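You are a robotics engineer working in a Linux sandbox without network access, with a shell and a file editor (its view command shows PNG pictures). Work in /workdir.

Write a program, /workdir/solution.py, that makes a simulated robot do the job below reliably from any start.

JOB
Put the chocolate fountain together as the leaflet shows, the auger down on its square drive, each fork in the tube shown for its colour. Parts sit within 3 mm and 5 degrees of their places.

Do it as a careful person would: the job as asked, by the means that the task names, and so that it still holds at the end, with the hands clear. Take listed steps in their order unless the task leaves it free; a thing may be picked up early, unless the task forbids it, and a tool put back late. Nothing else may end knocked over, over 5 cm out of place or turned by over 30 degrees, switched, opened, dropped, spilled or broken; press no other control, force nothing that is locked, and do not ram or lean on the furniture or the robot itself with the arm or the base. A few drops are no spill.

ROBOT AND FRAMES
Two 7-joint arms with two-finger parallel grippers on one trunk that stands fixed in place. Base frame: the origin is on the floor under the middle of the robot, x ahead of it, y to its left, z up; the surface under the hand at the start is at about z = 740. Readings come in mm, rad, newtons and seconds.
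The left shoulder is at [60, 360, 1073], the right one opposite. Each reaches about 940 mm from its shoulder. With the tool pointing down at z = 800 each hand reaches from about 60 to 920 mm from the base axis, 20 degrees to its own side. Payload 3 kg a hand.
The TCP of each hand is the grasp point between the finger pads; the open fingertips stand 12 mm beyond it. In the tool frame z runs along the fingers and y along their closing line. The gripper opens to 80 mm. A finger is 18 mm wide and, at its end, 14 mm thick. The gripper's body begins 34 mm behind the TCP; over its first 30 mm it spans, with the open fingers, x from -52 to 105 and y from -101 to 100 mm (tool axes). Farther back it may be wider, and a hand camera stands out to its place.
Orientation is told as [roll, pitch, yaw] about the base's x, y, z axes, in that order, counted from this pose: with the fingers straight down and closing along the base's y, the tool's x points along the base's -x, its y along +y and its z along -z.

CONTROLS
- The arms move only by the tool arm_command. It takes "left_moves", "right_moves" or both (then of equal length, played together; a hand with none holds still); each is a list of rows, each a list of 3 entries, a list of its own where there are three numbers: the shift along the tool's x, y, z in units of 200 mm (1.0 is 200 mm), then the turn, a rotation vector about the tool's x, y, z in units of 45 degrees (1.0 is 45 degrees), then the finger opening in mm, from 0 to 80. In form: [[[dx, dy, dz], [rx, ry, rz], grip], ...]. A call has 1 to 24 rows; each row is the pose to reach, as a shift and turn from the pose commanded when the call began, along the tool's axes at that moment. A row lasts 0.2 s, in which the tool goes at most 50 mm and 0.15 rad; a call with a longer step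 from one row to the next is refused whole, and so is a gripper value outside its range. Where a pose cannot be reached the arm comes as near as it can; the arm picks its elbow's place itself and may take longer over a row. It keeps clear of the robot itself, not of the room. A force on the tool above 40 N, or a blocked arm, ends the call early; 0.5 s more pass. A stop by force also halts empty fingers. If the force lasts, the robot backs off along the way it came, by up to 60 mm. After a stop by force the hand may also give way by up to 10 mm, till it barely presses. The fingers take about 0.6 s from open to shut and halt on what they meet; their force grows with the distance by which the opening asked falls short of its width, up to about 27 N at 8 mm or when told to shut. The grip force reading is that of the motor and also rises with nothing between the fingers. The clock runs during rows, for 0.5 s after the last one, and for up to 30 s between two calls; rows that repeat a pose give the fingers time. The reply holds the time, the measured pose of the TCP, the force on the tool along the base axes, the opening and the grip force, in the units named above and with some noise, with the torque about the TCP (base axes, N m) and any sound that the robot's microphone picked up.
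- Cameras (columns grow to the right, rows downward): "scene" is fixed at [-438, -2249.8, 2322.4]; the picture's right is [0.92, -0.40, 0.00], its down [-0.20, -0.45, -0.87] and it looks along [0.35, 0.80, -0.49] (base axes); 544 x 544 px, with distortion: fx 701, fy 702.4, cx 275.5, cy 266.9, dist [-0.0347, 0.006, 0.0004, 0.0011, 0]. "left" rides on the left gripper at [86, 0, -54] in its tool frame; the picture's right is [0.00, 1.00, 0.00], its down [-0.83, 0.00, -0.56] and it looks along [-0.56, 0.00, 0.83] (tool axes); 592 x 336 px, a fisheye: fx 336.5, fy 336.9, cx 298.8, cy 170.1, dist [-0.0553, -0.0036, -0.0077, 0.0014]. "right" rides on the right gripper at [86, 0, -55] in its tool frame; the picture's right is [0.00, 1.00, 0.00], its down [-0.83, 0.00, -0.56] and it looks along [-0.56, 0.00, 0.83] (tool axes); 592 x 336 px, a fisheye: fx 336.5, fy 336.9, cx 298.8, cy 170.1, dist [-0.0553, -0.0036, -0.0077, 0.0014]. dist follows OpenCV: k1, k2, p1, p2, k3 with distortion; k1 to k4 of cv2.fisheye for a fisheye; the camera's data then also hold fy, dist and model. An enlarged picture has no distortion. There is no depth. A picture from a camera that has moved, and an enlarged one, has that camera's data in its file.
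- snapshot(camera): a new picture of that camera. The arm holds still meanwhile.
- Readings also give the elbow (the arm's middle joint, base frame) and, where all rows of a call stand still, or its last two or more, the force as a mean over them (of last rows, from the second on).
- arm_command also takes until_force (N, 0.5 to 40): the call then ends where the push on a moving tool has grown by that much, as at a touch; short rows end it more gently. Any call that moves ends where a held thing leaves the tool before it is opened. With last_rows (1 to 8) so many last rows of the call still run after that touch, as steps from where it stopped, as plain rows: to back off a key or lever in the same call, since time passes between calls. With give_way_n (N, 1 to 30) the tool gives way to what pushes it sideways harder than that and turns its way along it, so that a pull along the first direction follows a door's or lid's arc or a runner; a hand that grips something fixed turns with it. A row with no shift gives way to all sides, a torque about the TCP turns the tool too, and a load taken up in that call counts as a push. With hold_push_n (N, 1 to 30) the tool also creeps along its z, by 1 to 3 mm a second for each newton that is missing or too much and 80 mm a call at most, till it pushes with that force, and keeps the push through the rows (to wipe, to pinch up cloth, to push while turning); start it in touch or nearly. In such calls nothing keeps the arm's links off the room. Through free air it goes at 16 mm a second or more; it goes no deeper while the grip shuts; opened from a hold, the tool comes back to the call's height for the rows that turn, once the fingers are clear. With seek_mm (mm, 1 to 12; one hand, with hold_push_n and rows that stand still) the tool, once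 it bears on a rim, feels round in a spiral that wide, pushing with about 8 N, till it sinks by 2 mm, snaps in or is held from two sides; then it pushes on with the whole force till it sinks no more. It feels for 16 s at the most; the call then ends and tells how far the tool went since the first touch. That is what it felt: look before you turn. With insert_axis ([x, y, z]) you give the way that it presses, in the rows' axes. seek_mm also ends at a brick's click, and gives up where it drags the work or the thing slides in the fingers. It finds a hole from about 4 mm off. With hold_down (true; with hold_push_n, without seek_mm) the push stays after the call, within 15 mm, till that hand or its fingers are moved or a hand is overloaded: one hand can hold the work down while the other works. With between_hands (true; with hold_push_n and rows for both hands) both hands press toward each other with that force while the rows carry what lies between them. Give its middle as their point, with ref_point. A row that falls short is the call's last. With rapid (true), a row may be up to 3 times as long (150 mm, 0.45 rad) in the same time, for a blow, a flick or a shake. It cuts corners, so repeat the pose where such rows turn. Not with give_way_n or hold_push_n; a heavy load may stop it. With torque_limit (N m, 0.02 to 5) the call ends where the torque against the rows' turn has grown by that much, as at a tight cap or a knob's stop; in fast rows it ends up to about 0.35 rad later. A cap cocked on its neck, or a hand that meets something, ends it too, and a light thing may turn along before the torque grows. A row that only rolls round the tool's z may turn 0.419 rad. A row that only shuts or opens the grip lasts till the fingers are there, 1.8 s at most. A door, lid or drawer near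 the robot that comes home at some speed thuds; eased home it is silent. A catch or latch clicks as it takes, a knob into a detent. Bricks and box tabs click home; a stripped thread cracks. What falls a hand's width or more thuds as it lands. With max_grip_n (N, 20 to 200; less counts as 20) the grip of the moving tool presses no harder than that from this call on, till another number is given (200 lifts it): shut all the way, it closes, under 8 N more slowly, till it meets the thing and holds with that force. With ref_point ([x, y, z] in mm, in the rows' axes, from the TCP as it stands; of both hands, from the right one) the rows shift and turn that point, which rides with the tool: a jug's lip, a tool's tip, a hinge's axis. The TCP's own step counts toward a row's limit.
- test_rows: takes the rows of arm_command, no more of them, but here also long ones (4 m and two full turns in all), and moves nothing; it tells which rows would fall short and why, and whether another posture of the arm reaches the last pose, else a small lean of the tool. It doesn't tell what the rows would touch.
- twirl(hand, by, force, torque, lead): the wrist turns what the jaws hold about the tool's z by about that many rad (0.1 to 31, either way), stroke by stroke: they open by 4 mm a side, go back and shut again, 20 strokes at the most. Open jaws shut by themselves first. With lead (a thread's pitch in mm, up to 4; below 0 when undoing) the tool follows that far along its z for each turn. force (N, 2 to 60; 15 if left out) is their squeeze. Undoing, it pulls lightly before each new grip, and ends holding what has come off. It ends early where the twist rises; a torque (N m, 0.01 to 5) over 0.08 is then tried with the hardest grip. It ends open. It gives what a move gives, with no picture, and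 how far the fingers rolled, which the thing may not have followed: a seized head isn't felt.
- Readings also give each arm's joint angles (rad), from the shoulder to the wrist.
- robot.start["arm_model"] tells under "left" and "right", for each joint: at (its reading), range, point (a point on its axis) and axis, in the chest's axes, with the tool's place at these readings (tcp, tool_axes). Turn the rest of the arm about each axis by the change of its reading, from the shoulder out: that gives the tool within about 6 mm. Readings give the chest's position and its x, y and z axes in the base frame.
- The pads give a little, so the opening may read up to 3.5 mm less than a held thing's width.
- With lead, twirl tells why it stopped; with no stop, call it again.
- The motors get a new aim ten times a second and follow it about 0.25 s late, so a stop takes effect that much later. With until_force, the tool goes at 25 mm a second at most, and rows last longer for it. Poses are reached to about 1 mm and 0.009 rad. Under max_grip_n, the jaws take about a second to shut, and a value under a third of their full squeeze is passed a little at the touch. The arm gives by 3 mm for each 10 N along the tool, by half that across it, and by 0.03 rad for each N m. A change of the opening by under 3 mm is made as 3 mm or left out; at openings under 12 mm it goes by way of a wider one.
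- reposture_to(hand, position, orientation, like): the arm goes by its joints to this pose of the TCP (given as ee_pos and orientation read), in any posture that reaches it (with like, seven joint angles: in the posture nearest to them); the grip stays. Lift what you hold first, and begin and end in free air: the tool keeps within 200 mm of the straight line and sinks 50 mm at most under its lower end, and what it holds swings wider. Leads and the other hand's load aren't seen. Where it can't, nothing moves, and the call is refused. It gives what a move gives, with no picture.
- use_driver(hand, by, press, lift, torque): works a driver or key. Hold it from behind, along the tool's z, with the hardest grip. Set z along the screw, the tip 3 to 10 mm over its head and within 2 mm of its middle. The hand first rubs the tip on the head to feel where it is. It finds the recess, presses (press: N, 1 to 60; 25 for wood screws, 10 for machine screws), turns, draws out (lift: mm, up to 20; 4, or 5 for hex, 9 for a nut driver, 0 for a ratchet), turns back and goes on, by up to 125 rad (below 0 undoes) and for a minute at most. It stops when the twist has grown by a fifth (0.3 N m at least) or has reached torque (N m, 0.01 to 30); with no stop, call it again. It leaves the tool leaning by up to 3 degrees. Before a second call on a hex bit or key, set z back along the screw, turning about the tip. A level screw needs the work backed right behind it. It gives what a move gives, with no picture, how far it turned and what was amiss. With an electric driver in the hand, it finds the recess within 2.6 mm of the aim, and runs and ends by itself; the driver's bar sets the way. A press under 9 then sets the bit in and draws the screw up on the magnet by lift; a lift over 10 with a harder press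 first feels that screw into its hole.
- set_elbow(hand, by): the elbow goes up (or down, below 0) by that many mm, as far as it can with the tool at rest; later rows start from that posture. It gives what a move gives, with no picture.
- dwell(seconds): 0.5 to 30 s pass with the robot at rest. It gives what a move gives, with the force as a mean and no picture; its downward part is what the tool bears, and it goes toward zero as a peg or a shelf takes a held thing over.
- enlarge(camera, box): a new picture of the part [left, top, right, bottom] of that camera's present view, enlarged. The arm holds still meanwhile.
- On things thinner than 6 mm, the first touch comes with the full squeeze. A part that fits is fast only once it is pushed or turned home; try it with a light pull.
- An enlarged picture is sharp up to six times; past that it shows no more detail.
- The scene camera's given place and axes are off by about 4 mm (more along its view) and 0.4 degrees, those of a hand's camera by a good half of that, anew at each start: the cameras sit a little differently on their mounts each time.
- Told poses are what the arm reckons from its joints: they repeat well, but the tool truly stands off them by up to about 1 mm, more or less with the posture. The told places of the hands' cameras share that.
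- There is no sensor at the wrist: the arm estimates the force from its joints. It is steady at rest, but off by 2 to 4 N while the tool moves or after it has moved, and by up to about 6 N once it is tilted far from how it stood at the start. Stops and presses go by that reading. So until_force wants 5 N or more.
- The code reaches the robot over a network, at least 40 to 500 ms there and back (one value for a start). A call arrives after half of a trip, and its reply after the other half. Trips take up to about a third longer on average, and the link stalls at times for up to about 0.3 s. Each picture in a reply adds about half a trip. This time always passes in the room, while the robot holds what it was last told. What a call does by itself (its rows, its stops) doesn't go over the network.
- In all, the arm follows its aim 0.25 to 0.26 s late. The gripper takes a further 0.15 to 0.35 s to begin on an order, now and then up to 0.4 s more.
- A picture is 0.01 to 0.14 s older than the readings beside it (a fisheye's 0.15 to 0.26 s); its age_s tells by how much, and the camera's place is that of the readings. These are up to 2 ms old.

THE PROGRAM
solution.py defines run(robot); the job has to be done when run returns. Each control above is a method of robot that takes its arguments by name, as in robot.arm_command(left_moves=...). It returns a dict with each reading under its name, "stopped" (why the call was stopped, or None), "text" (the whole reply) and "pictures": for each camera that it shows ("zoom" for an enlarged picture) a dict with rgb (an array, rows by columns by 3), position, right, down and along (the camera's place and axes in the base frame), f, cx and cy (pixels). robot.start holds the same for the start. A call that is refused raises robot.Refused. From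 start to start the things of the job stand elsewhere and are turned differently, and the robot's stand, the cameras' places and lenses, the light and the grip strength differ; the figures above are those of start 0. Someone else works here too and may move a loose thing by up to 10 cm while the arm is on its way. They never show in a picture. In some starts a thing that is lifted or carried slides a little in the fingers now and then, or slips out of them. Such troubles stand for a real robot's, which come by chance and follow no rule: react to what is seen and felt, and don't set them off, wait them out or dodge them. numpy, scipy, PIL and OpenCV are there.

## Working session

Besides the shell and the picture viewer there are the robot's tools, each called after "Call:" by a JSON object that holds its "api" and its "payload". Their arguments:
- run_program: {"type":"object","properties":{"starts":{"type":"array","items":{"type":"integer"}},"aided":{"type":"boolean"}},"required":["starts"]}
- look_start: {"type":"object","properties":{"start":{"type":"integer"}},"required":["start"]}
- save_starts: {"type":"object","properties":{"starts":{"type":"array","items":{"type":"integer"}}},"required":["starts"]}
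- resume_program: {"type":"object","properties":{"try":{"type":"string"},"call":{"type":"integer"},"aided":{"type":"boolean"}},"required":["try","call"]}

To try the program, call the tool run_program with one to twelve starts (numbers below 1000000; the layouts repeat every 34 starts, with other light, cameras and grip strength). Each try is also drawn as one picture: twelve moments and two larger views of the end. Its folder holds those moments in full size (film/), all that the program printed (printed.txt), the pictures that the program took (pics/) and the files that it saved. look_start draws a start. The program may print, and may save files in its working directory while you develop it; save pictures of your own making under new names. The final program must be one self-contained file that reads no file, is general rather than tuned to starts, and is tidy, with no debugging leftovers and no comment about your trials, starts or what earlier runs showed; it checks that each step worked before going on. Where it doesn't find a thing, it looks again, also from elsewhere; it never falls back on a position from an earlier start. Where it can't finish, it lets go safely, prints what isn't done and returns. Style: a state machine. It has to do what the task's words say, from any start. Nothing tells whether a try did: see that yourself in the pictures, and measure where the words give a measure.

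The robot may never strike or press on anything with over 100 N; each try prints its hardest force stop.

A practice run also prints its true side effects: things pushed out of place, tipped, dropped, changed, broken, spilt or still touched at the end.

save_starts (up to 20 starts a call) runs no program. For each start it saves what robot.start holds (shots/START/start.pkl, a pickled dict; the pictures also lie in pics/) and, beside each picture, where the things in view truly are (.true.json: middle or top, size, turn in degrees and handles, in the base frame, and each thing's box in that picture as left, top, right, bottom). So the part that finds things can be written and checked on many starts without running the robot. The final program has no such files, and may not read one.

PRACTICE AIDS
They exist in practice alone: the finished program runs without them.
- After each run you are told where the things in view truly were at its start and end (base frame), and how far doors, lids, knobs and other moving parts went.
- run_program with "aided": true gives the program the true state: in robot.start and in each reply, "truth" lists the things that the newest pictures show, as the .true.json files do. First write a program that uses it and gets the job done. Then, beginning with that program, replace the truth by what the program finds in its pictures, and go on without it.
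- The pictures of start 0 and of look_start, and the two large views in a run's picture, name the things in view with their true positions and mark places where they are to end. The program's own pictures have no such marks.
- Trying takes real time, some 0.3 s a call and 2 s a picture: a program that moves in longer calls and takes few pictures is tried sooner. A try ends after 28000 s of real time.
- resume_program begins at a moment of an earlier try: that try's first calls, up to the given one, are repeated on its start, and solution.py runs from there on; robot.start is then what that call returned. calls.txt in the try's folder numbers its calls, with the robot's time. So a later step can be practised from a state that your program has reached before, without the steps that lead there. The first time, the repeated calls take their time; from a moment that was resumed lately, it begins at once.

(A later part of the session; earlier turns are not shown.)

```bash
cd /workdir; cat src/a_head.py src/b_geom.py src/c_view.py
```

```text
"""Assembles the chocolate fountain of the leaflet with two arms.

Lengths are in mm and angles in degrees. A pose is [x, y, z, yaw, pitch] of the TCP: the fingers
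always close along a level line, yaw is the heading from the hand's camera to the TCP (it is not
wrapped, so it also tells how far the wrist is wound), and a positive pitch raises the camera.
"""
import itertools
from collections import Counter, namedtuple

import cv2
import numpy as np
from scipy.ndimage import minimum_filter1d
from scipy.optimize import least_squares
from scipy.sparse.csgraph import dijkstra
from scipy.spatial.transform import Rotation

HANDS = ("left", "right")
OTHER = {"left": "right", "right": "left"}
SIDE = {"left": 1.0, "right": -1.0}
AXES = np.eye(3)
UP = AXES[2]
TABLE = 740.0

# A hand's camera in the tool's axes: its place, and a line of sight that passes clear of the fingers.
CAMERA, SIGHT = np.array([86.0, 0.0, -54.0]), np.array([-0.5, 0.0, 0.866])


class Trouble(Exception):
    """A step has not worked out."""


# ------------------------------------------------------------------------------------- the kit

# Heights count from a thing's foot. width: what the fingers close on, with their tips depth below its top.
# body: (radius, from, to, and maybe x, y) of the cylinders that enclose it. rings, arcs and walls: the edges
# that show all round, those that show on the near side, and the outlines. marks: the rings that show from afar.
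Kind = namedtuple("Kind", "height width depth body rings arcs walls marks", defaults=[()] * 5)

TUBE_PLACES = [(123.0, y) for y in (55.5, 18.5, -18.5, -55.5)]
TUBE_TOP = 94.0


def tier(height, skirt):
    return Kind(height, 45.0, 11.0, ((skirt, 0, 12), (0.8 * skirt, 12, 22), (23, 22, height)),
                ((19.15, height), (22.55, height)), ((skirt, 0), (22.55, height - 12)), (), ((19.2, height), (skirt, 0)))


KINDS = {
    "base": Kind(100.0, 0.0, 0.0, ((76, 0, 40), (72, 40, 85), (15, 85, 115), (14, 14, 65, 0, -76),
                                   *((8, 0, TUBE_TOP, *place) for place in TUBE_PLACES),
                                   *((36, 0, 14, x, y) for x in (-55, 60, 117) for y in (-55, 55))),
                 ((12.5, 100), (15, 97.5)), ((15, 85),), ((15, 86, 97),), ((15, 97), (64, 85))),
    "basin": Kind(30.0, 36.4, 13.0, ((75, 0, 15), (95, 15, 40)), ((15, 30), (17.2, 30), (92.2, 40), (94.4, 40)), (), (),
                  ((93.2, 40), (93.2, 40), (15, 30))),
    "riser": Kind(69.0, 36.4, 22.0, ((23, 0, 40), (19, 40, 69)), ((15, 69), (17.2, 69)), ((22.5, 40), (18.2, 40), (22.5, 0)),
                  ((18.2, 44, 66), (22.5, 2, 38)), ((15, 69), (15, 69), (22.5, 40))),
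    "large": tier(36.0, 66.0),
    "medium": tier(34.0, 53.0),
    "small": tier(33.0, 40.0),
    "crown": Kind(33.0, 57.0, 14.0, ((23, 0, 20), (29, 20, 33)), ((27.35, 33), (29.05, 33)), ((22.5, 0),), (), ((28.3, 33),)),
    "auger": Kind(205.0, 14.0, 17.0, ((14, 0, 170), (7, 170, 205)), ((6.4, 204.3),), ((6.8, 180),), ((7, 181, 203), (5.25, 166, 177))),
    "fork": Kind(144.0, 13.0, 17.0, ((3.5, 0, 74), (6.5, 74, 144)), (), (), ((2, 23, 61),)),
    "pot": Kind(75.0, 0.0, 0.0, ((26, 0, 15), (19, 15, 75)), (), ((16, 75), (18.6, 75), (26, 1)), ((18.6, 32, 73),),
                ((17, 75), (26, 2))),
    "spigot": Kind(0.0, 0.0, 0.0, (), ((15, 0), (17.2, 0))),
    "tube": Kind(0.0, 0.0, 0.0, (), ((5.5, 0), (8, 0))),
    "knob": Kind(205.0, 0.0, 0.0, (), ((6.4, 204.3),), (), ((7, 186, 203),)),
    "handle": Kind(0.0, 0.0, 0.0),
}
TIERS = ("large", "medium", "small")
STICKS_OUT = {"auger": "knob", "fork": "handle"}
HANDLE_LENGTH = 70.0
FORK_BEDS = (20.0, 6.5)
POT_FLOOR = 8.0
FLIGHT_RADIUS, FLIGHT_PITCH, FLIGHT_TOP, FLIGHT_TURNS = 14.0, 26.0, -42.0, 5.6
SOCKET_TURN = 0.0

# The leaflet's steps: each part, and how high over the table its top stands once it is seated.
STEPS = (("basin", 115.0), ("riser", 170.0), ("large", 157.0), ("riser", 226.0), ("medium", 213.0),
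         ("riser", 282.0), ("small", 269.0), ("auger", 304.0), ("crown", 302.0))

# The leaflet leans on its stand. Its plan shows the forks in a column, the one at the base's +y on top.
LEAFLET_WIDTH, LEAFLET_LENGTH, LEAFLET_DEPTH, LEAFLET_LEAN = 420.0, 297.0, 193.0, 27.0
MARKS_ASIDE, MARKS_UP = 155.0, np.array([68.7, 54.4, 40.1, 25.9])

# The hues of the handles, and of what else lies about.
COLOURS = {"red": (1.95, -1.36), "yellow": (2.15, 1.36), "green": (0.1, 1.76), "blue": (-1.1, 0.0)}
NEUTRALS = {"wood": (0.8, 0.2), "dark wood": (1.4, 0.16), "steel": (0.15, 0.1)}


# ------------------------------------------------------------------------------------ geometry

def norm(v):
    return np.linalg.norm(v, axis=-1)


def unit(v):
    return v / np.maximum(norm(v), 1e-9)[..., None]


def dot(a, b):
    return (a * b).sum(-1)


def wrap(angle, period=360.0):
    return (angle + period / 2) % period - period / 2


def heading(yaw):
    a = np.radians(yaw)
    return np.stack([np.cos(a), np.sin(a), 0 * a], -1)


def bearing(v):
    return np.degrees(np.arctan2(v[..., 1], v[..., 0]))


def turned(yaw):
    return Rotation.from_euler("z", yaw, degrees=True).as_matrix()


def frame_about(up, ahead):
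    """Axes as columns, with z along up and x as near to ahead as can be."""
    side = unit(np.cross(up, ahead))
    return np.stack([np.cross(side, up), side, up], -1)


def pose_of(tcp, yaw, pitch):
    """A pose, or an array of them."""
    return np.stack(np.broadcast_arrays(*np.moveaxis(np.asarray(tcp, float), -1, 0), yaw, pitch), -1)


def tool_axes(pose):
    """The tool's x, y and z as columns."""
    ahead, pitch = heading(pose[..., 3]), np.radians(pose[..., 4])[..., None]
    return np.stack([UP * np.sin(pitch) - ahead * np.cos(pitch), heading(pose[..., 3] + 90),
                     -UP * np.cos(pitch) - ahead * np.sin(pitch)], -1)


def shifted(pose, shift):
    return pose_of(pose[..., :3] + shift, pose[..., 3], pose[..., 4])


def backed(pose, by=55.0):
    """The pose from which a hand looks at what it is about to grip, and to which it draws back."""
    return shifted(pose, -by * tool_axes(pose)[..., 2])


def shoulder(hand):
    return np.array([60.0, 360.0 * SIDE[hand], 1073.0])


# -------------------------------------------------------------------------------------- things

# A wire is a pair of arrays: points on a thing's edges, and the directions along them. What shows
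# depends on the eye, which is given in the thing's own axes.

def circle(radius, height=0.0, count=48):
    angles = np.arange(count) * 360.0 / count
    return radius * heading(angles) + height * UP, heading(angles + 90)


def segment(a, b, count):
    return np.linspace(a, b, count), np.tile(unit(b - a), (count, 1))


def joined(wires):
    return tuple(np.concatenate(part) for part in zip(*wires))


def near_side(wire, eye, least):
    near = dot(unit(wire[0][:, :2]), unit(eye[:2])) > least
    return wire[0][near], wire[1][near]


def rod(a, b, radius, eye, count=8):
    along = unit(b - a)
    toward = eye - a - along * dot(eye - a, along)
    near = min(radius / norm(toward), 0.9)
    sides = [radius * (near * unit(toward) + way * np.sqrt(1 - near ** 2) * np.cross(along, unit(toward))) for way in (-1, 1)]
    return joined(segment(a + side, b + side, count) for side in sides)


def tube_wires():
    rims = [circle(radius, TUBE_TOP - KINDS["base"].height, 24) for radius, _ in KINDS["tube"].rings]
    return [(points + np.r_[place, 0], along) for place in TUBE_PLACES for points, along in rims]


def flight_wires(eye):
    """The rim of the auger's flight, a right-handed screw that ends on top along x."""
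    angles = -np.arange(0, 360 * FLIGHT_TURNS, 9.0)
    points = FLIGHT_RADIUS * heading(angles) + UP * (FLIGHT_TOP + FLIGHT_PITCH * angles / 360)[:, None]
    along = unit(2 * np.pi * FLIGHT_RADIUS * heading(angles + 90) + FLIGHT_PITCH * UP)
    return [near_side((points - below * UP, along), eye, 0.0) for below in (0.0, 1.6)]


def tine_wires(eye):
    return [rod(np.array([0, 2.9 * way, -128.0]), np.array([0, 2.7 * way, -141.0]), 0.65, eye, 3) for way in (-1, 1)]


def handle_wires(eye):
    """The outline of a fork's handle, a rounded square bar."""
    rounding, middle = 2.2, -HANDLE_LENGTH / 2 * UP
    half = np.array([KINDS["fork"].width, KINDS["fork"].width, HANDLE_LENGTH]) / 2
    corners = (half - rounding) * np.array(list(itertools.product((-1, 1), repeat=3))) + middle
    seen = (corners - eye) @ frame_about(unit(middle - eye), np.array([0.3, 1.0, 0.2]))
    outline = corners[cv2.convexHull((seen[:, :2] / seen[:, 2:]).astype(np.float32), returnPoints=False)[:, 0]]
    wires = []
    for a, b in zip(outline, np.roll(outline, 1, 0)):
        out = unit(np.cross(b - a, a - eye))
        out *= rounding * np.sign(dot(out, a - middle))
        wires.append(segment(a + out, b + out, 20 if norm(b - a) > 20 else 8))
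    return wires


class Thing:
    """Something of the kit, placed by the middle of its top and by its axes, with z from foot to top."""

    def __init__(self, kind, top, axes=AXES, colour=None):
        self.kind, self.top, self.axes, self.colour = kind, np.asarray(top, float), axes, colour
        self.shape, self.up = KINDS[kind], axes[:, 2]
        self.foot = self.top - self.shape.height * self.up
        self.lying = abs(self.up[2]) < 0.7
        self.inspected = False
        self.name = f"{colour} fork" if colour else f"{kind} tier" if kind in TIERS else kind

    def at(self, top, axes=None):
        return Thing(self.kind, top, self.axes if axes is None else axes, self.colour)

    def into(self, origin, axes):
        return self.at((self.top - origin) @ axes, axes.T @ self.axes)

    def out_of(self, origin, axes):
        return self.at(origin + axes @ self.top, axes @ self.axes)

    def wire(self, eye):
        """The edges that show from eye, in the base frame."""
        shape, eye = self.shape, (eye - self.top) @ self.axes
        wires = [circle(radius, height - shape.height) for radius, height in shape.rings]
        wires += [near_side(circle(radius, height - shape.height), eye, 0.25) for radius, height in shape.arcs]
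        wires += [rod((low - shape.height) * UP, (high - shape.height) * UP, radius, eye, 4 + int((high - low) / 4))
                  for radius, low, high in shape.walls]
        if self.kind == "base":
            wires += tube_wires()
        elif self.kind == "auger":
            wires += flight_wires(eye)
        elif self.kind == "fork":
            wires += handle_wires(eye) + tine_wires(eye)
        elif self.kind == "handle":
            wires += handle_wires(eye)
        points, along = joined(wires)
        return self.top + points @ self.axes.T, along @ self.axes.T

    def distance(self, points):
        x, y, z = np.moveaxis(((points - self.foot) @ self.axes).astype(np.float32), -1, 0)
        least = np.inf
        for radius, low, high, *aside in self.shape.body:
            a, b = (np.hypot(x - aside[0], y - aside[1]) if aside else np.hypot(x, y)) - radius, np.maximum(low - z, z - high)
            least = np.minimum(least, np.hypot(np.maximum(a, 0), np.maximum(b, 0)) + np.minimum(np.maximum(a, b), 0))
        return least

    def balls(self):
        """Balls (x, y, z, radius) along the edges of its body."""
        balls = []
        for radius, low, high, *aside in self.shape.body:
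            size = min(radius if radius < 15 else 7.0, (high - low) / 2)
            for z in np.linspace(low + size, high - size, 1 + int((high - low) / 18)):
                ring = circle(radius - size, z, 1 + int((radius - size) / 4))[0] + np.r_[aside or (0, 0), 0]
                balls += [np.r_[self.foot + self.axes @ point, size] for point in ring]
        return np.array(balls)


# ------------------------------------------------------------------------------------ pictures

class View:
    """A picture of a hand's camera. mount: the camera's shift and turn from where it is told to be."""

    def __init__(self, picture, tcp, axes, opening, mount):
        self.picture, self.tcp, self.tool = picture, tcp, axes
        self.rgb = np.asarray(picture["rgb"])
        self.focal = np.array([picture["f"], picture.get("fy", picture["f"])])
        self.centre = np.array([picture["cx"], picture["cy"]])
        self.remount(mount)
        self.log = np.log(cv2.GaussianBlur(self.rgb.astype(np.float32), (0, 0), 0.7) + 8)
        self.open, self.blurred = self._beside_fingers(opening), {}

    def remount(self, mount):
        told = np.array([self.picture[k] for k in ("right", "down", "along")], float).T
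        self.place = np.asarray(self.picture["position"], float) + told @ mount[:3]
        self.axes = told @ Rotation.from_rotvec(np.radians(mount[3:])).as_matrix()

    def project(self, points):
        p = (points - self.place) @ self.axes
        if self.picture.get("model") != "fisheye":
            return p[..., :2] / np.maximum(p[..., 2:], 1.0) * self.focal + self.centre
        off = norm(p[..., :2])[..., None] + 1e-9
        angle = np.minimum(np.arctan2(off, p[..., 2:]), 1.3)
        k, a = self.picture["dist"], angle * angle
        return angle * (1 + a * (k[0] + a * (k[1] + a * (k[2] + a * k[3])))) * p[..., :2] / off * self.focal + self.centre

    def scale(self, point):
        """Pixels per mm at a point."""
        return self.focal[0] / norm(point - self.place)

    @staticmethod
    def read(image, pixels):
        count = pixels.size // 2
        grid = np.zeros((count // 256 + 1, 256, 2), np.float32)
        grid.reshape(-1, 2)[:count] = pixels.reshape(-1, 2)
        values = cv2.remap(image, grid, None, cv2.INTER_LINEAR, borderMode=cv2.BORDER_REPLICATE)
        return values.reshape(grid.size // 2, -1)[:count].reshape(pixels.shape[:-1] + image.shape[2:])

    def sees(self, pixels):
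        return self.read(self.open, pixels) > 0.99

    def edges(self, blur):
        """Edges as doubled directions; their length nears 1 as the contrast grows."""
        blur = max(round(blur * 2) / 2, 0.8)
        if blur not in self.blurred:
            t = doubled_edges(cv2.GaussianBlur(features(self.log), (0, 0), blur))
            contrast = np.sqrt(norm(t)) * 2.5 * np.hypot(blur, 1.2)
            self.blurred[blur] = (unit(t) * (self.open * contrast / (contrast + 0.15))[..., None]).astype(np.float32)
        return self.blurred[blur]

    def _beside_fingers(self, opening):
        mask = np.zeros(self.rgb.shape[:2], np.float32)
        mask[2:-2, 2:-2] = 1
        sections = ((13, -1, 15), (-11, -1, 16), (-24, 7, 27), (-40, 7, 27))
        for side in (-1, 1):
            for pair in zip(sections, sections[1:]):
                corners = np.array([[x, side * (opening / 2 + y), z] for z, *ys in pair for y in ys for x in (-11, 11)])
                outline = np.clip(self.project(self.tcp + corners @ self.tool.T), -2e4, 2e4).astype(np.int32)
                cv2.fillConvexPoly(mask, cv2.convexHull(outline), 0.0)
        return mask


def features(log):
    """Brightness, warmth (red over blue) and greenness of a picture in log colours."""
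    mix = np.array([[0.35, 1.5, -0.75], [0.45, 0.0, 1.5], [0.2, -1.5, -0.75]], np.float32)
    return log @ mix


def hue(log):
    return features(log)[..., 1:] * np.float32([1, 2])


def tint(log, colour):
    """From -1 to 1: how much nearer a pixel is to this handle colour than to any other colour."""
    hues = hue(log)
    gaps = {name: norm(hues - np.float32(value)) for name, value in {**COLOURS, **NEUTRALS}.items()}
    own = gaps.pop(colour)
    other = np.min(list(gaps.values()), 0)
    return (other - own) / (other + own)


def doubled_edges(image):
    """For each pixel its squared gradient, as a vector at twice its angle."""
    gx, gy = (cv2.Sobel(image, -1, *order) / 8 for order in ((1, 0), (0, 1)))
    return np.stack([dot(gx, gx) - dot(gy, gy), 2 * dot(gx, gy)], -1)


Fit = namedtuple("Fit", "thing score")


def fit(view, thing, shifts, turns=(), pivot=None):
    """Lays a thing on the edges of a view. It may go by each of the shifts and turns (base axes), either way."""
    moves = np.array([np.r_[shift, 0, 0, 0] for shift in shifts] + [np.r_[0, 0, 0, np.radians(turn)] for turn in turns])
    pivot = thing.top if pivot is None else pivot
    points, along = thing.wire(view.place)
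    scale, chance = view.scale(points.mean(0)), np.random.default_rng(0)

    def placed(amounts, at=points):
        change = np.atleast_2d(amounts) @ moves
        turn = Rotation.from_rotvec(change[:, 3:]).as_matrix()
        return view.project(pivot + change[:, None, :3] + (at - pivot) @ turn.transpose(0, 2, 1))

    def linear(amounts):
        pixels = placed(amounts)[0]
        normal = unit(placed(amounts, points + 0.1 * along)[0] - pixels)[:, ::-1] * [1, -1]
        rates = dot(placed(amounts + 0.01 * np.eye(len(moves))) - pixels, normal).T * 100 / scale
        return pixels, normal, np.stack([normal[:, 0] ** 2 - normal[:, 1] ** 2, 2 * normal[:, 0] * normal[:, 1]], -1), rates

    kept = np.zeros((1, len(moves)))
    for blur, count, spread in ((0.7, 1500 * len(moves), None), (0.45, 2000, 0.8), (0.25, 1000, 0.35)):
        _, _, doubled, rates = linear(kept[0])
        if spread is None:
            trials = chance.uniform(-1, 1, (count, len(moves)))
        else:
            shape = np.linalg.inv(rates.T @ rates / len(rates) / spread ** 2 + 9 * np.eye(len(moves)))
            trials = kept[np.arange(count) % len(kept)] + chance.multivariate_normal(0 * kept[0], shape, count)
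        trials, some = np.clip(np.r_[kept, trials], -1, 1), slice(None, None, 1 + len(points) // 150)
        scores = dot(view.read(view.edges(blur * scale), placed(trials, points[some])), doubled[some]).mean(1)
        kept = trials[np.argsort(0.01 * dot(trials, trials) - scores)[:count // 100]]

    amounts, edges = kept[0], view.edges(0.15 * scale)
    for window in (0.6, 0.5, 0.4, 0.4):
        pixels, normal, doubled, rates = linear(amounts)
        offsets = np.linspace(-window, window, 25)
        strength = dot(view.read(edges, pixels[:, None] + scale * offsets[:, None] * normal[:, None]), doubled[:, None])
        off = offsets[strength.argmax(1)]
        weight = np.maximum(strength.max(1), 0) ** 2 * (np.abs(off) < window) / (1 + (off / 0.25) ** 2)
        weight *= 600 / (weight.sum() + 1)
        amounts = amounts + np.linalg.solve(rates.T * weight @ rates + 4 * np.eye(len(moves)), rates.T @ (weight * off) - 4 * amounts)
    seen = view.sees(pixels)
    change = amounts @ moves
    moved = thing.at(thing.top - pivot).out_of(pivot + change[:3], Rotation.from_rotvec(change[3:]).as_matrix())
    return Fit(moved, float(strength[:, 6:-6].max(1).sum() / max(seen.sum(), 0.4 * len(seen))))


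def best(options):
    """The fit or errand with the highest score."""
    return max(options, key=lambda option: option.score)


class Plan:
    """Several views laid on level planes: rows run along x and columns along y."""

    def __init__(self, views, low, high, step):
        self.views, self.low, self.step = views, np.asarray(low, float), step
        self.grid = np.stack(np.meshgrid(*(np.arange(a, b, step) for a, b in zip(low, high)), indexing="ij"), -1)
        self.fields = {}
        self.wood = np.median(np.concatenate([features(log)[weight > 0.3] for log, weight in self.layers(0.0)]), 0)

    def layers(self, height):
        points = np.concatenate([self.grid, np.full(self.grid.shape[:2] + (1,), TABLE + height)], -1)
        for view in self.views:
            pixels = view.project(points).astype(np.float32)
            steep = (view.place[2] - TABLE - height) / norm(points - view.place)
            yield view.read(view.log, pixels), (view.sees(pixels) * np.maximum(steep - 0.4, 0)).astype(np.float32)

    def field(self, height):
        """Edges at this height, as doubled directions of length up to 1, and how well each place is seen."""
        if height not in self.fields:
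            edges = seen = 0
            for log, weight in self.layers(height):
                t = doubled_edges(features(log)) * np.float32([-1, 1])
                edges = edges + t * (weight / (norm(t) + 0.05 ** 2))[..., None]
                seen = seen + weight
            self.fields[height] = edges, seen
        return self.fields[height]

    def ring(self, radius, height):
        """For each place, how much of a ring about it shows as an edge."""
        edges, seen = self.field(height)
        reach = int(radius / self.step) + 3
        x, y = np.mgrid[-reach:reach + 1, -reach:reach + 1] * self.step
        band = np.exp(-0.5 * ((np.hypot(x, y) - radius) / (0.7 * self.step)) ** 2).astype(np.float32)
        band /= band.sum()
        angle = 2 * np.arctan2(y, x)

        def summed(image, kernel):
            return cv2.filter2D(image, -1, kernel.astype(np.float32), borderType=cv2.BORDER_CONSTANT)
        return (summed(edges[..., 0], band * np.cos(angle)) + summed(edges[..., 1], band * np.sin(angle))) / (summed(seen, band) + 0.12)

    def score(self, kind, lift=0.0):
        """For each place, how well an upright thing of this kind shows there, with its foot lift over the table."""
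        return np.mean([self.ring(radius, height + lift) for radius, height in KINDS[kind].marks], 0)

    def share(self, height, test):
        """For each place, the share of the views in which test(log colours) holds."""
        hits = seen = 0
        for log, weight in self.layers(height):
            hits, seen = hits + weight * test(log), seen + weight
        return hits / (seen + 0.02)

    def at(self, image, points):
        return View.read(image.astype(np.float32), ((points[..., :2] - self.low) / self.step)[..., ::-1])

    def peak(self, image):
        index = np.unravel_index(np.argmax(image), image.shape)
        return self.grid[index], float(image[index])
```

```bash
cd /workdir; cat src/d_survey.py src/e_space.py
```

```text
# -------------------------------------------------------------------------------------- survey

def find_base(plan, bare):
    """The base, by its housing or else by the basin on it. Its dark plate and its tubes tell its heading."""
    axis, score = plan.peak(plan.score("base") if bare else plan.score("basin", STEPS[0][1] - KINDS["basin"].height))
    if score < 0.3:
        raise Trouble("the base is not in sight")
    dark = plan.share(12.0, lambda log: features(log)[..., 0] < plan.wood[0] - 0.6)
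    turns = turned(np.arange(360.0))[:, :2, :2]

    def around(image, points):
        return plan.at(image, axis + np.array(points, float) @ turns.transpose(0, 2, 1)).mean(1)
    plate = around(dark, [(x, y) for x in (100, 112, 124, 136) for y in range(-74, 75, 12)])
    beyond = around(dark, [(x, y) for x in (100, 112, 124, 136) for y in (-90, 90)] + [(152, y) for y in range(-74, 75, 21)])
    tubes = around(cv2.dilate(plan.ring(7.0, TUBE_TOP), np.ones((5, 5))), TUBE_PLACES)
    return Thing("base", np.r_[axis, TABLE + KINDS["base"].height], turned(np.argmax(plate - 0.5 * beyond + tubes)))


def plan_distance(points, things):
    """How far places lie from the outlines of things, as seen from above."""
    least = np.full(points.shape[:-1], np.inf)
    for thing in things:
        for radius, low, high, *aside in thing.shape.body:
            a, b = (thing.foot[:2] + thing.axes[:2] @ np.r_[aside or (0, 0), z] for z in (low, high))
            share = np.clip(dot(points - a, b - a) / max(dot(b - a, b - a), 1.0), 0, 1)
            least = np.minimum(least, norm(points - a - share[..., None] * (b - a)) - radius)
    return least


def find_parts(plan, kinds, known):
    """Upright parts of these kinds, the plainest first, each beside what is known by then."""
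    found, gaps = [], plan_distance(plan.grid, known)
    for kind in sorted(kinds, key=("basin", "large", "pot", "crown", "riser", "small", "medium").index):
        score = plan.score(kind)
        if kind == "pot":
            blue = plan.share(25.0, lambda log: features(log)[..., 1] < plan.wood[1] - 0.75)
            score = score * np.minimum(1, 3 * cv2.GaussianBlur(blue.astype(np.float32), (0, 0), 12 / plan.step))
        radius = max(body[0] for body in KINDS[kind].body)
        place, peak = plan.peak(score * (gaps > radius - 10))
        if peak > 0.28:
            found.append(Thing(kind, np.r_[place, TABLE + KINDS[kind].height]))
            gaps = np.minimum(gaps, plan_distance(plan.grid, found[-1:]))
    return found


def lying_fork(colour, middle, yaw, bed):
    """A fork with the middle of its handle at this place and height, and its tines along yaw."""
    return Thing("fork", np.r_[middle[:2], TABLE + bed] - HANDLE_LENGTH / 2 * heading(yaw), frame_about(-heading(yaw), UP), colour)


def find_forks(plan, colours, known):
    """Lying forks, by the coloured strips of their handles. They are taken to point away from the robot."""
    found, free = [], plan_distance(plan.grid, known) > 0
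    for colour in colours:
        share = plan.share(19.0, lambda log: tint(log, colour) > 0.1) * free
        strips = []
        for outline in cv2.findContours((share > 0.4).astype(np.uint8), cv2.RETR_EXTERNAL, cv2.CHAIN_APPROX_NONE)[0]:
            a, b, c, _ = plan.low + plan.step * cv2.boxPoints(cv2.minAreaRect(outline))[:, ::-1]
            short, long = sorted((b - a, c - b), key=norm)
            strips.append((np.hypot((norm(long) - HANDLE_LENGTH) / 25, (norm(short) - 14) / 12), (a + c) / 2, wrap(bearing(long), 180)))
        misfit, middle, yaw = min(strips, key=lambda strip: strip[0], default=(np.inf, None, None))
        if misfit < 1.3:
            found.append(lying_fork(colour, middle, yaw, FORK_BEDS[0]))
    return found


def leaflet_marks(feet):
    """Where the plan's four marks stand, over these points of the leaflet's lower edge."""
    lean = np.radians(LEAFLET_LEAN)
    return feet[..., None, :] + MARKS_UP[:, None] * np.array([np.sin(lean), 0, np.cos(lean)])


def read_marks(view, low, high):
    """The colours of the plan's marks from the top down, the point of the lower edge under them, and a score."""
    x, y = np.meshgrid(*(np.arange(a, b, 0.8) for a, b in zip(low, high)))
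    feet = np.stack([x.ravel(), y.ravel(), np.full(x.size, TABLE)], -1)
    pixels = view.project(leaflet_marks(feet)).transpose(1, 0, 2)
    near, around = (cv2.GaussianBlur(hue(view.log), (0, 0), size * view.scale(feet.mean(0))) for size in (1.0, 7.0))
    spots, tints = view.read((near - around) * view.open[..., None], pixels), {}
    for colour, value in COLOURS.items():
        way = unit(np.subtract(value, NEUTRALS["steel"]))
        tints[colour] = spots @ way - np.abs(spots @ [-way[1], way[0]])
    scores = {order: np.min([tints[colour][row] for row, colour in enumerate(order)], 0) for order in itertools.permutations(COLOURS)}
    order = max(scores, key=lambda option: scores[option].max())
    return order, feet[scores[order].argmax()], float(scores[order].max())


def solve_mounts(sightings, base):
    """From (hand, view, the base as it shows there): each camera's shift and turn on its mount, and the base."""
    marks = np.array([(0, 0, 0), (0, 0, -15), (30, 0, -6), *((*place, -6) for place in TUBE_PLACES)])
    pixels = [view.project(seen.top + marks @ seen.axes.T) for _, view, seen in sightings]

    def unpacked(values):
        return dict(zip(HANDS, values[3:].reshape(2, 6))), base.at(base.top + np.r_[values[:2], 0], turned(values[2]) @ base.axes)

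    def gaps(values):
        mounts, moved = unpacked(values)
        rows = [values[3:] / np.tile([3, 3, 3, 0.3, 0.3, 0.3], 2)]
        for (hand, view, _), seen in zip(sightings, pixels):
            view.remount(mounts[hand])
            rows.append((view.project(moved.top + marks @ moved.axes.T) - seen).ravel() / view.scale(base.top) / 0.5)
        return np.concatenate(rows)
    return unpacked(least_squares(gaps, np.zeros(15), loss="soft_l1").x)


class Room:
    """The table with its walls, the leaflet's stand, and the things on it that are no part of the job."""

    STRANGE_HEIGHT, SHELF_HEIGHT, SHELF_DEPTH = 112.0, 480.0, 260.0

    def __init__(self, plan, things, marks_foot):
        self.plan = Plan(plan.views, plan.low - 100, plan.grid[-1, -1] + 100, 4.0)
        self.leaflet = marks_foot[:2] + [0, MARKS_ASIDE]
        self.far = self.leaflet[0] + LEAFLET_DEPTH
        x, y = np.moveaxis(self.plan.grid, -1, 0)

        def not_wood(log):
            bright, warm, green = np.moveaxis(features(log) - plan.wood, -1, 0)
            return ((np.abs(warm) > 0.33) | (np.abs(green) > 0.09) | (bright < -1.0)) & (log.max(-1) < np.log(245))
        other, raised = self.plan.share(0.0, not_wood), self.plan.share(35.0, not_wood)
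        covered = (plan_distance(self.plan.grid, things) < 0).astype(np.uint8)
        ours = cv2.fillConvexPoly(np.zeros_like(covered), cv2.convexHull(cv2.findNonZero(covered)), 1) > 0

        walled = np.median(other[(x[:, 0] > x[ours].min()) & (x[:, 0] < x[ours].max() - 60)], 0) > 0.5
        walled = (minimum_filter1d(walled, 8, origin=-4) & (y[0] > y[ours].max() - 8)) | (y[0] > y[ours].max() + 150)
        self.left = max(y[0, walled.argmax()] if walled.any() else y.max(), y[ours].max()) + 4

        beside = (spread(ours, 4.0) > 25) & (y < self.left - 60) & (x < self.leaflet[0] - 30) & (x > x[ours].min())
        strange = cv2.morphologyEx((beside & (other > 0.5) & (raised > 0.4)).astype(np.uint8), cv2.MORPH_OPEN, np.ones((3, 3)))
        self.strange = spread(strange > 0, 4.0)
        table = ours | (self.plan.share(0.0, lambda log: ~not_wood(log)) > 0.45)
        self.inland = spread(cv2.morphologyEx(table.astype(np.uint8), cv2.MORPH_CLOSE, np.ones((5, 5))) == 0, 4.0)

    def distance(self, points):
        x, y, z = np.moveaxis(points, -1, 0)
        z, lean = z - TABLE, np.radians(LEAFLET_LEAN)
        shelf = np.hypot(np.maximum(self.far - self.SHELF_DEPTH - x, 0), np.maximum(self.SHELF_HEIGHT - z, 0))
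        leaflet = np.max([(self.leaflet[0] - x) * np.cos(lean) + z * np.sin(lean), np.abs(y - self.leaflet[1]) - LEAFLET_WIDTH / 2,
                          z - LEAFLET_LENGTH * np.cos(lean)], 0)
        strange = np.hypot(self.plan.at(self.strange, points), np.maximum(z - self.STRANGE_HEIGHT, 0))
        return np.min([z + 8, self.far - x, self.left - y, shelf, leaflet - 4, strange], 0)


def spread(mask, step):
    """For each place of a plan, how far it lies from the mask."""
    return np.minimum(cv2.distanceTransform((~mask).astype(np.uint8), cv2.DIST_L2, 5) * step, 1000.0)


# ---------------------------------------------------------------------------------- free space

# Balls (x, y, z, radius) in the tool's axes that enclose a hand with its camera, and one finger from its pad out.
HAND_BALLS = np.array([*((x, y, -45, 12) for x in (-11, 11) for y in np.linspace(-93, 93, 9)),
                       *((0, y, z, 31) for z in (-68, -100) for y in np.linspace(-78, 78, 5)),
                       (-38, 0, -56, 22), (-38, 0, -76, 22), (95, 0, -68, 21), (65, 0, -85, 12), (40, 0, -92, 16),
                       (0, -62, -130, 38), (0, 62, -130, 38), *((0, 0, z, 50) for z in (-135, -180, -220, -262))], float)
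FINGER_BALLS = np.array([*itertools.product((-5, 5), (4, 10), (8, 0), (4,)), (0, 16, -20, 11)], float)

# Balls around wrist and forearm: how far toward the elbow, how far aside, and their radius.
ARM_BALLS = np.array([(0, -5, 54), (0, 40, 52), (0, 85, 54), (60, 102, 32), (100, 100, 30), (140, 90, 34),
                      (185, 45, 52), (235, 0, 60), (300, 0, 62), (384, 0, 85)], float)
AMPLE, CRUISE = 25.0, TABLE + 250.0


def finger_balls(opening):
    one = FINGER_BALLS + np.multiply.outer(opening, [0, 0.5, 0, 0])[..., None, :]
    return np.concatenate([one, one * [1, -1, 1, 1]], -2)


def carried(poses, balls):
    """Balls of the tool's axes, in the base frame for each pose."""
    centres = poses[..., None, :3] + balls[..., :3] @ np.swapaxes(tool_axes(poses), -1, -2)
    return np.concatenate([centres, np.broadcast_to(balls[..., 3:], centres.shape[:-1] + (1,))], -1)


def arm_state(hand, poses):
    """With the elbow up: balls around the forearm, and by how much (mm or degrees) the joints stay off their limits."""
    x, y, z = np.moveaxis(tool_axes(poses), -1, 0)
    flange = poses[..., :3] - 207 * z
    out = unit(flange - shoulder(hand))
    for _ in range(7):
        wrist = flange - 88 * out
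        span, line = norm(wrist - shoulder(hand)), unit(wrist - shoulder(hand))
        above = unit(UP - line * line[..., 2:])
        d = np.clip(span, 100, 719)[..., None]
        bend = np.arccos((392.8 ** 2 + d * d - 326.6 ** 2) / (2 * 392.8 * d)) + 0.2116
        fore = np.cos(bend) * line - np.sin(bend) * above
        out = unit(fore - z * dot(fore, z)[..., None])
    pivot = np.cross(z, out)
    twist = np.degrees(np.arccos(np.clip(dot(np.cross(line, above), pivot), -1, 1)))
    flex = np.degrees(np.arccos(np.clip(dot(fore, z), -1, 1)))
    plain = bearing(line) - poses[..., 3]
    roll = SIDE[hand] * (plain + wrap(np.degrees(np.arctan2(dot(out, y), -dot(out, x))) - plain))
    slack = np.min([714 - span, span - 250, 145 - twist, 2 * flex - 16, 165 - flex, 204 - roll, roll + 114], 0)
    centres = wrist[..., None, :] - ARM_BALLS[:, :1] * fore[..., None, :] + ARM_BALLS[:, 1:2] * SIDE[hand] * pivot[..., None, :]
    return np.concatenate([centres, np.broadcast_to(ARM_BALLS[:, 2:], centres.shape[:-1] + (1,))], -1), slack


def whole_arm(hand, poses, balls):
    return np.concatenate([carried(poses, balls), arm_state(hand, poses)[0]], -2)


def gap_between(balls, others):
    gaps = norm(balls[..., :, None, :3] - others[..., None, :, :3]) - balls[..., :, None, 3] - others[..., None, :, 3]
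    return gaps.min((-1, -2))


def effort(change):
    """The length of a move, with a turn counted as the way of the hand's far corners."""
    return np.hypot(norm(change[..., :3]), 2.0 * norm(change[..., 3:]))


def drawn_in(hand, pose):
    """The pose, moved toward its shoulder as far as the arm's reach asks for."""
    options = shifted(pose, np.arange(0, 300, 15)[:, None] * heading(bearing(shoulder(hand) - pose[:3])))
    return options[np.argmax(arm_state(hand, options)[1] > 10)]


class Space:
    """What an arm must keep off: things, the room and the balls of the other arm."""

    def __init__(self, things, room, other=None):
        self.things, self.room, self.other = things, room, other

    def gap(self, balls, skip=None):
        """The room around each set of balls, as far as it matters."""
        points = balls[..., :3]
        least = self.room.distance(points) if self.room else points[..., 2] - TABLE
        for thing in self.things:
            near = norm(points - (thing.top + thing.foot) / 2) < balls[..., 3] + (220 if thing.kind == "base" else 160)
            if thing is not skip and near.any():
                least[near] = np.minimum(least[near], thing.distance(points[near]))
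        least = (least - balls[..., 3]).min(-1)
        return least if self.other is None else np.minimum(least, gap_between(balls, self.other))

    def merit(self, hand, poses, opening, between=None):
        """How good poses are: the room around arm and fingers, less a toll near the joints' limits."""
        arm, slack = arm_state(hand, poses)
        able, merit = slack >= 0, slack - 500
        fingers = carried(poses[able], finger_balls(np.broadcast_to(opening, able.shape)[able]))
        room = np.minimum(self.gap(np.concatenate([carried(poses[able], HAND_BALLS), arm[able]], -2)), 6 * self.gap(fingers, between))
        merit[able] = np.minimum(room, AMPLE) - 0.3 * np.maximum(20 - slack[able], 0)
        return merit

    def route(self, hand, start, goal, balls, margin):
        """A short chain of straight moves from start to goal that keeps high where it can, or None."""
        nodes = [start, goal]
        for end, lift in itertools.product((start, goal), (45, 100, 170, 250, 330, 410)):
            nodes.append(drawn_in(hand, shifted(end, lift * UP)))
        for end, x, y, z in itertools.product((start, goal), (430, 600), (100, 330), (1120, 1270)):
            nodes.append(np.r_[x, y * SIDE[hand], z, end[3:]])
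        nodes = np.array(nodes)
        room, slack = self.gap(whole_arm(hand, nodes, balls)), arm_state(hand, nodes)[1]

        def free(i, j):
            poses = np.linspace(nodes[i], nodes[j], int(effort(nodes[j] - nodes[i]) / 12) + 2)
            wanted = np.minimum(room[0] + 0.15 * effort(poses - start), room[1] + 0.15 * effort(poses - goal)) - 2
            return (arm_state(hand, poses)[1].min() >= min(0.0, slack[:2].min() - 2)
                    and (self.gap(whole_arm(hand, poses, balls)) >= np.minimum(wanted, margin)).all())

        steps, low = nodes[:, None] - nodes, np.maximum(CRUISE - carried(nodes, balls)[..., 2].min(1), 0)
        cost = effort(steps) + 15 + norm(steps[..., :2]) * np.maximum(low[:, None], low) / 40
        cost[:, 2 + np.flatnonzero((room[2:] < min(margin, room[:2].min())) | (slack[2:] < 0))] = 0
        proven = set()
        while True:
            before = dijkstra(cost, indices=0, return_predecessors=True)[1]
            if before[1] < 0:
                return None
            chain = [1]
            while chain[0]:
                chain.insert(0, before[chain[0]])
            for leg in zip(chain, chain[1:]):
                if leg not in proven and not free(*leg):
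                    cost[leg] = 0
                    break
                proven.add(leg)
            else:
                return nodes[chain[1:]]


class Scene:
    """What is known of the table and of the work done."""

    def __init__(self):
        self.base = self.pot = self.room = self.rest = self.order = None
        self.loose, self.planted, self.built = [], [], 0

    def wanted(self):
        return [kind for kind, _ in STEPS[self.built:]]

    def wanted_forks(self):
        return [colour for colour in COLOURS if colour not in self.planted]

    def seat(self, step):
        kind, height = STEPS[step]
        return Thing(kind, np.r_[self.base.top[:2], TABLE + height], self.base.axes)

    def tower_top(self):
        """What the next part goes on."""
        heights = [height for kind, height in STEPS[:self.built] if kind in ("basin", "riser")]
        return Thing("spigot", np.r_[self.base.top[:2], TABLE + heights[-1]]) if heights else self.base

    def tube(self, colour):
        return Thing("tube", self.base.foot + self.base.axes @ np.r_[TUBE_PLACES[self.order.index(colour)], TUBE_TOP])

    def planted_fork(self, colour):
        return Thing("fork", self.tube(colour).top + HANDLE_LENGTH * UP, self.base.axes, colour)

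    def in_pot(self, thing):
        return thing.at(self.pot.foot + (POT_FLOOR + thing.shape.height) * UP, AXES)

    def replace(self, old, new):
        self.loose = [thing for thing in self.loose if thing is not old] + ([new] if new else [])

    def things(self, step=None):
        """All that stands about now, or when the turn of a later step has come."""
        if not self.base:
            return []
        step = self.built if step is None else step
        used = set(self.wanted()) - {kind for kind, _ in STEPS[step:]}
        return [self.base, *([self.pot] if self.pot else []), *map(self.seat, range(step)), *map(self.planted_fork, self.planted),
                *(thing for thing in self.loose if thing.kind not in used)]

    def space(self, step=None, without=None, other=None):
        return Space([thing for thing in self.things(step) if thing is not without], self.room, other)

    def free_places(self, thing, hands):
        """The thing, laid or stood on bare table in many ways, those with room and near these hands first."""
        others = [other for other in self.things() if other is not thing]
        spots = self.room.plan.grid[::5, ::5].reshape(-1, 2)
        radius = max(body[0] for body in thing.shape.body)
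        ways = heading(np.arange(0.0, 360.0, 30.0)) if thing.lying else UP[None]
        points = spots[:, None, None] + (np.linspace(-0.5, 0.5, 5)[:, None] * thing.shape.height * ways[:, None])[..., :2]
        table = np.minimum(self.room.plan.at(self.room.inland, points), self.room.distance(np.insert(points, 2, TABLE + 60, -1)))
        gap = np.min([plan_distance(points, others), table + 10, norm(points - self.rest) - 90], 0).min(-1) - radius
        reach = np.max([norm(spots - shoulder(hand)[:2]) for hand in hands], 0)
        worth = np.where(gap > 18, np.minimum(gap, 60) - 0.2 * np.maximum(reach - 560, 0)[:, None], -np.inf)
        while worth.max() > -np.inf:
            spot, way = np.unravel_index(worth.argmax(), worth.shape)
            worth[norm(spots - spots[spot]) < 50, way] = -np.inf
            middle = np.r_[spots[spot], TABLE + (radius if thing.lying else thing.shape.height / 2)]
            yield thing.at(middle + thing.shape.height / 2 * ways[way], frame_about(ways[way], UP) if thing.lying else AXES)
```

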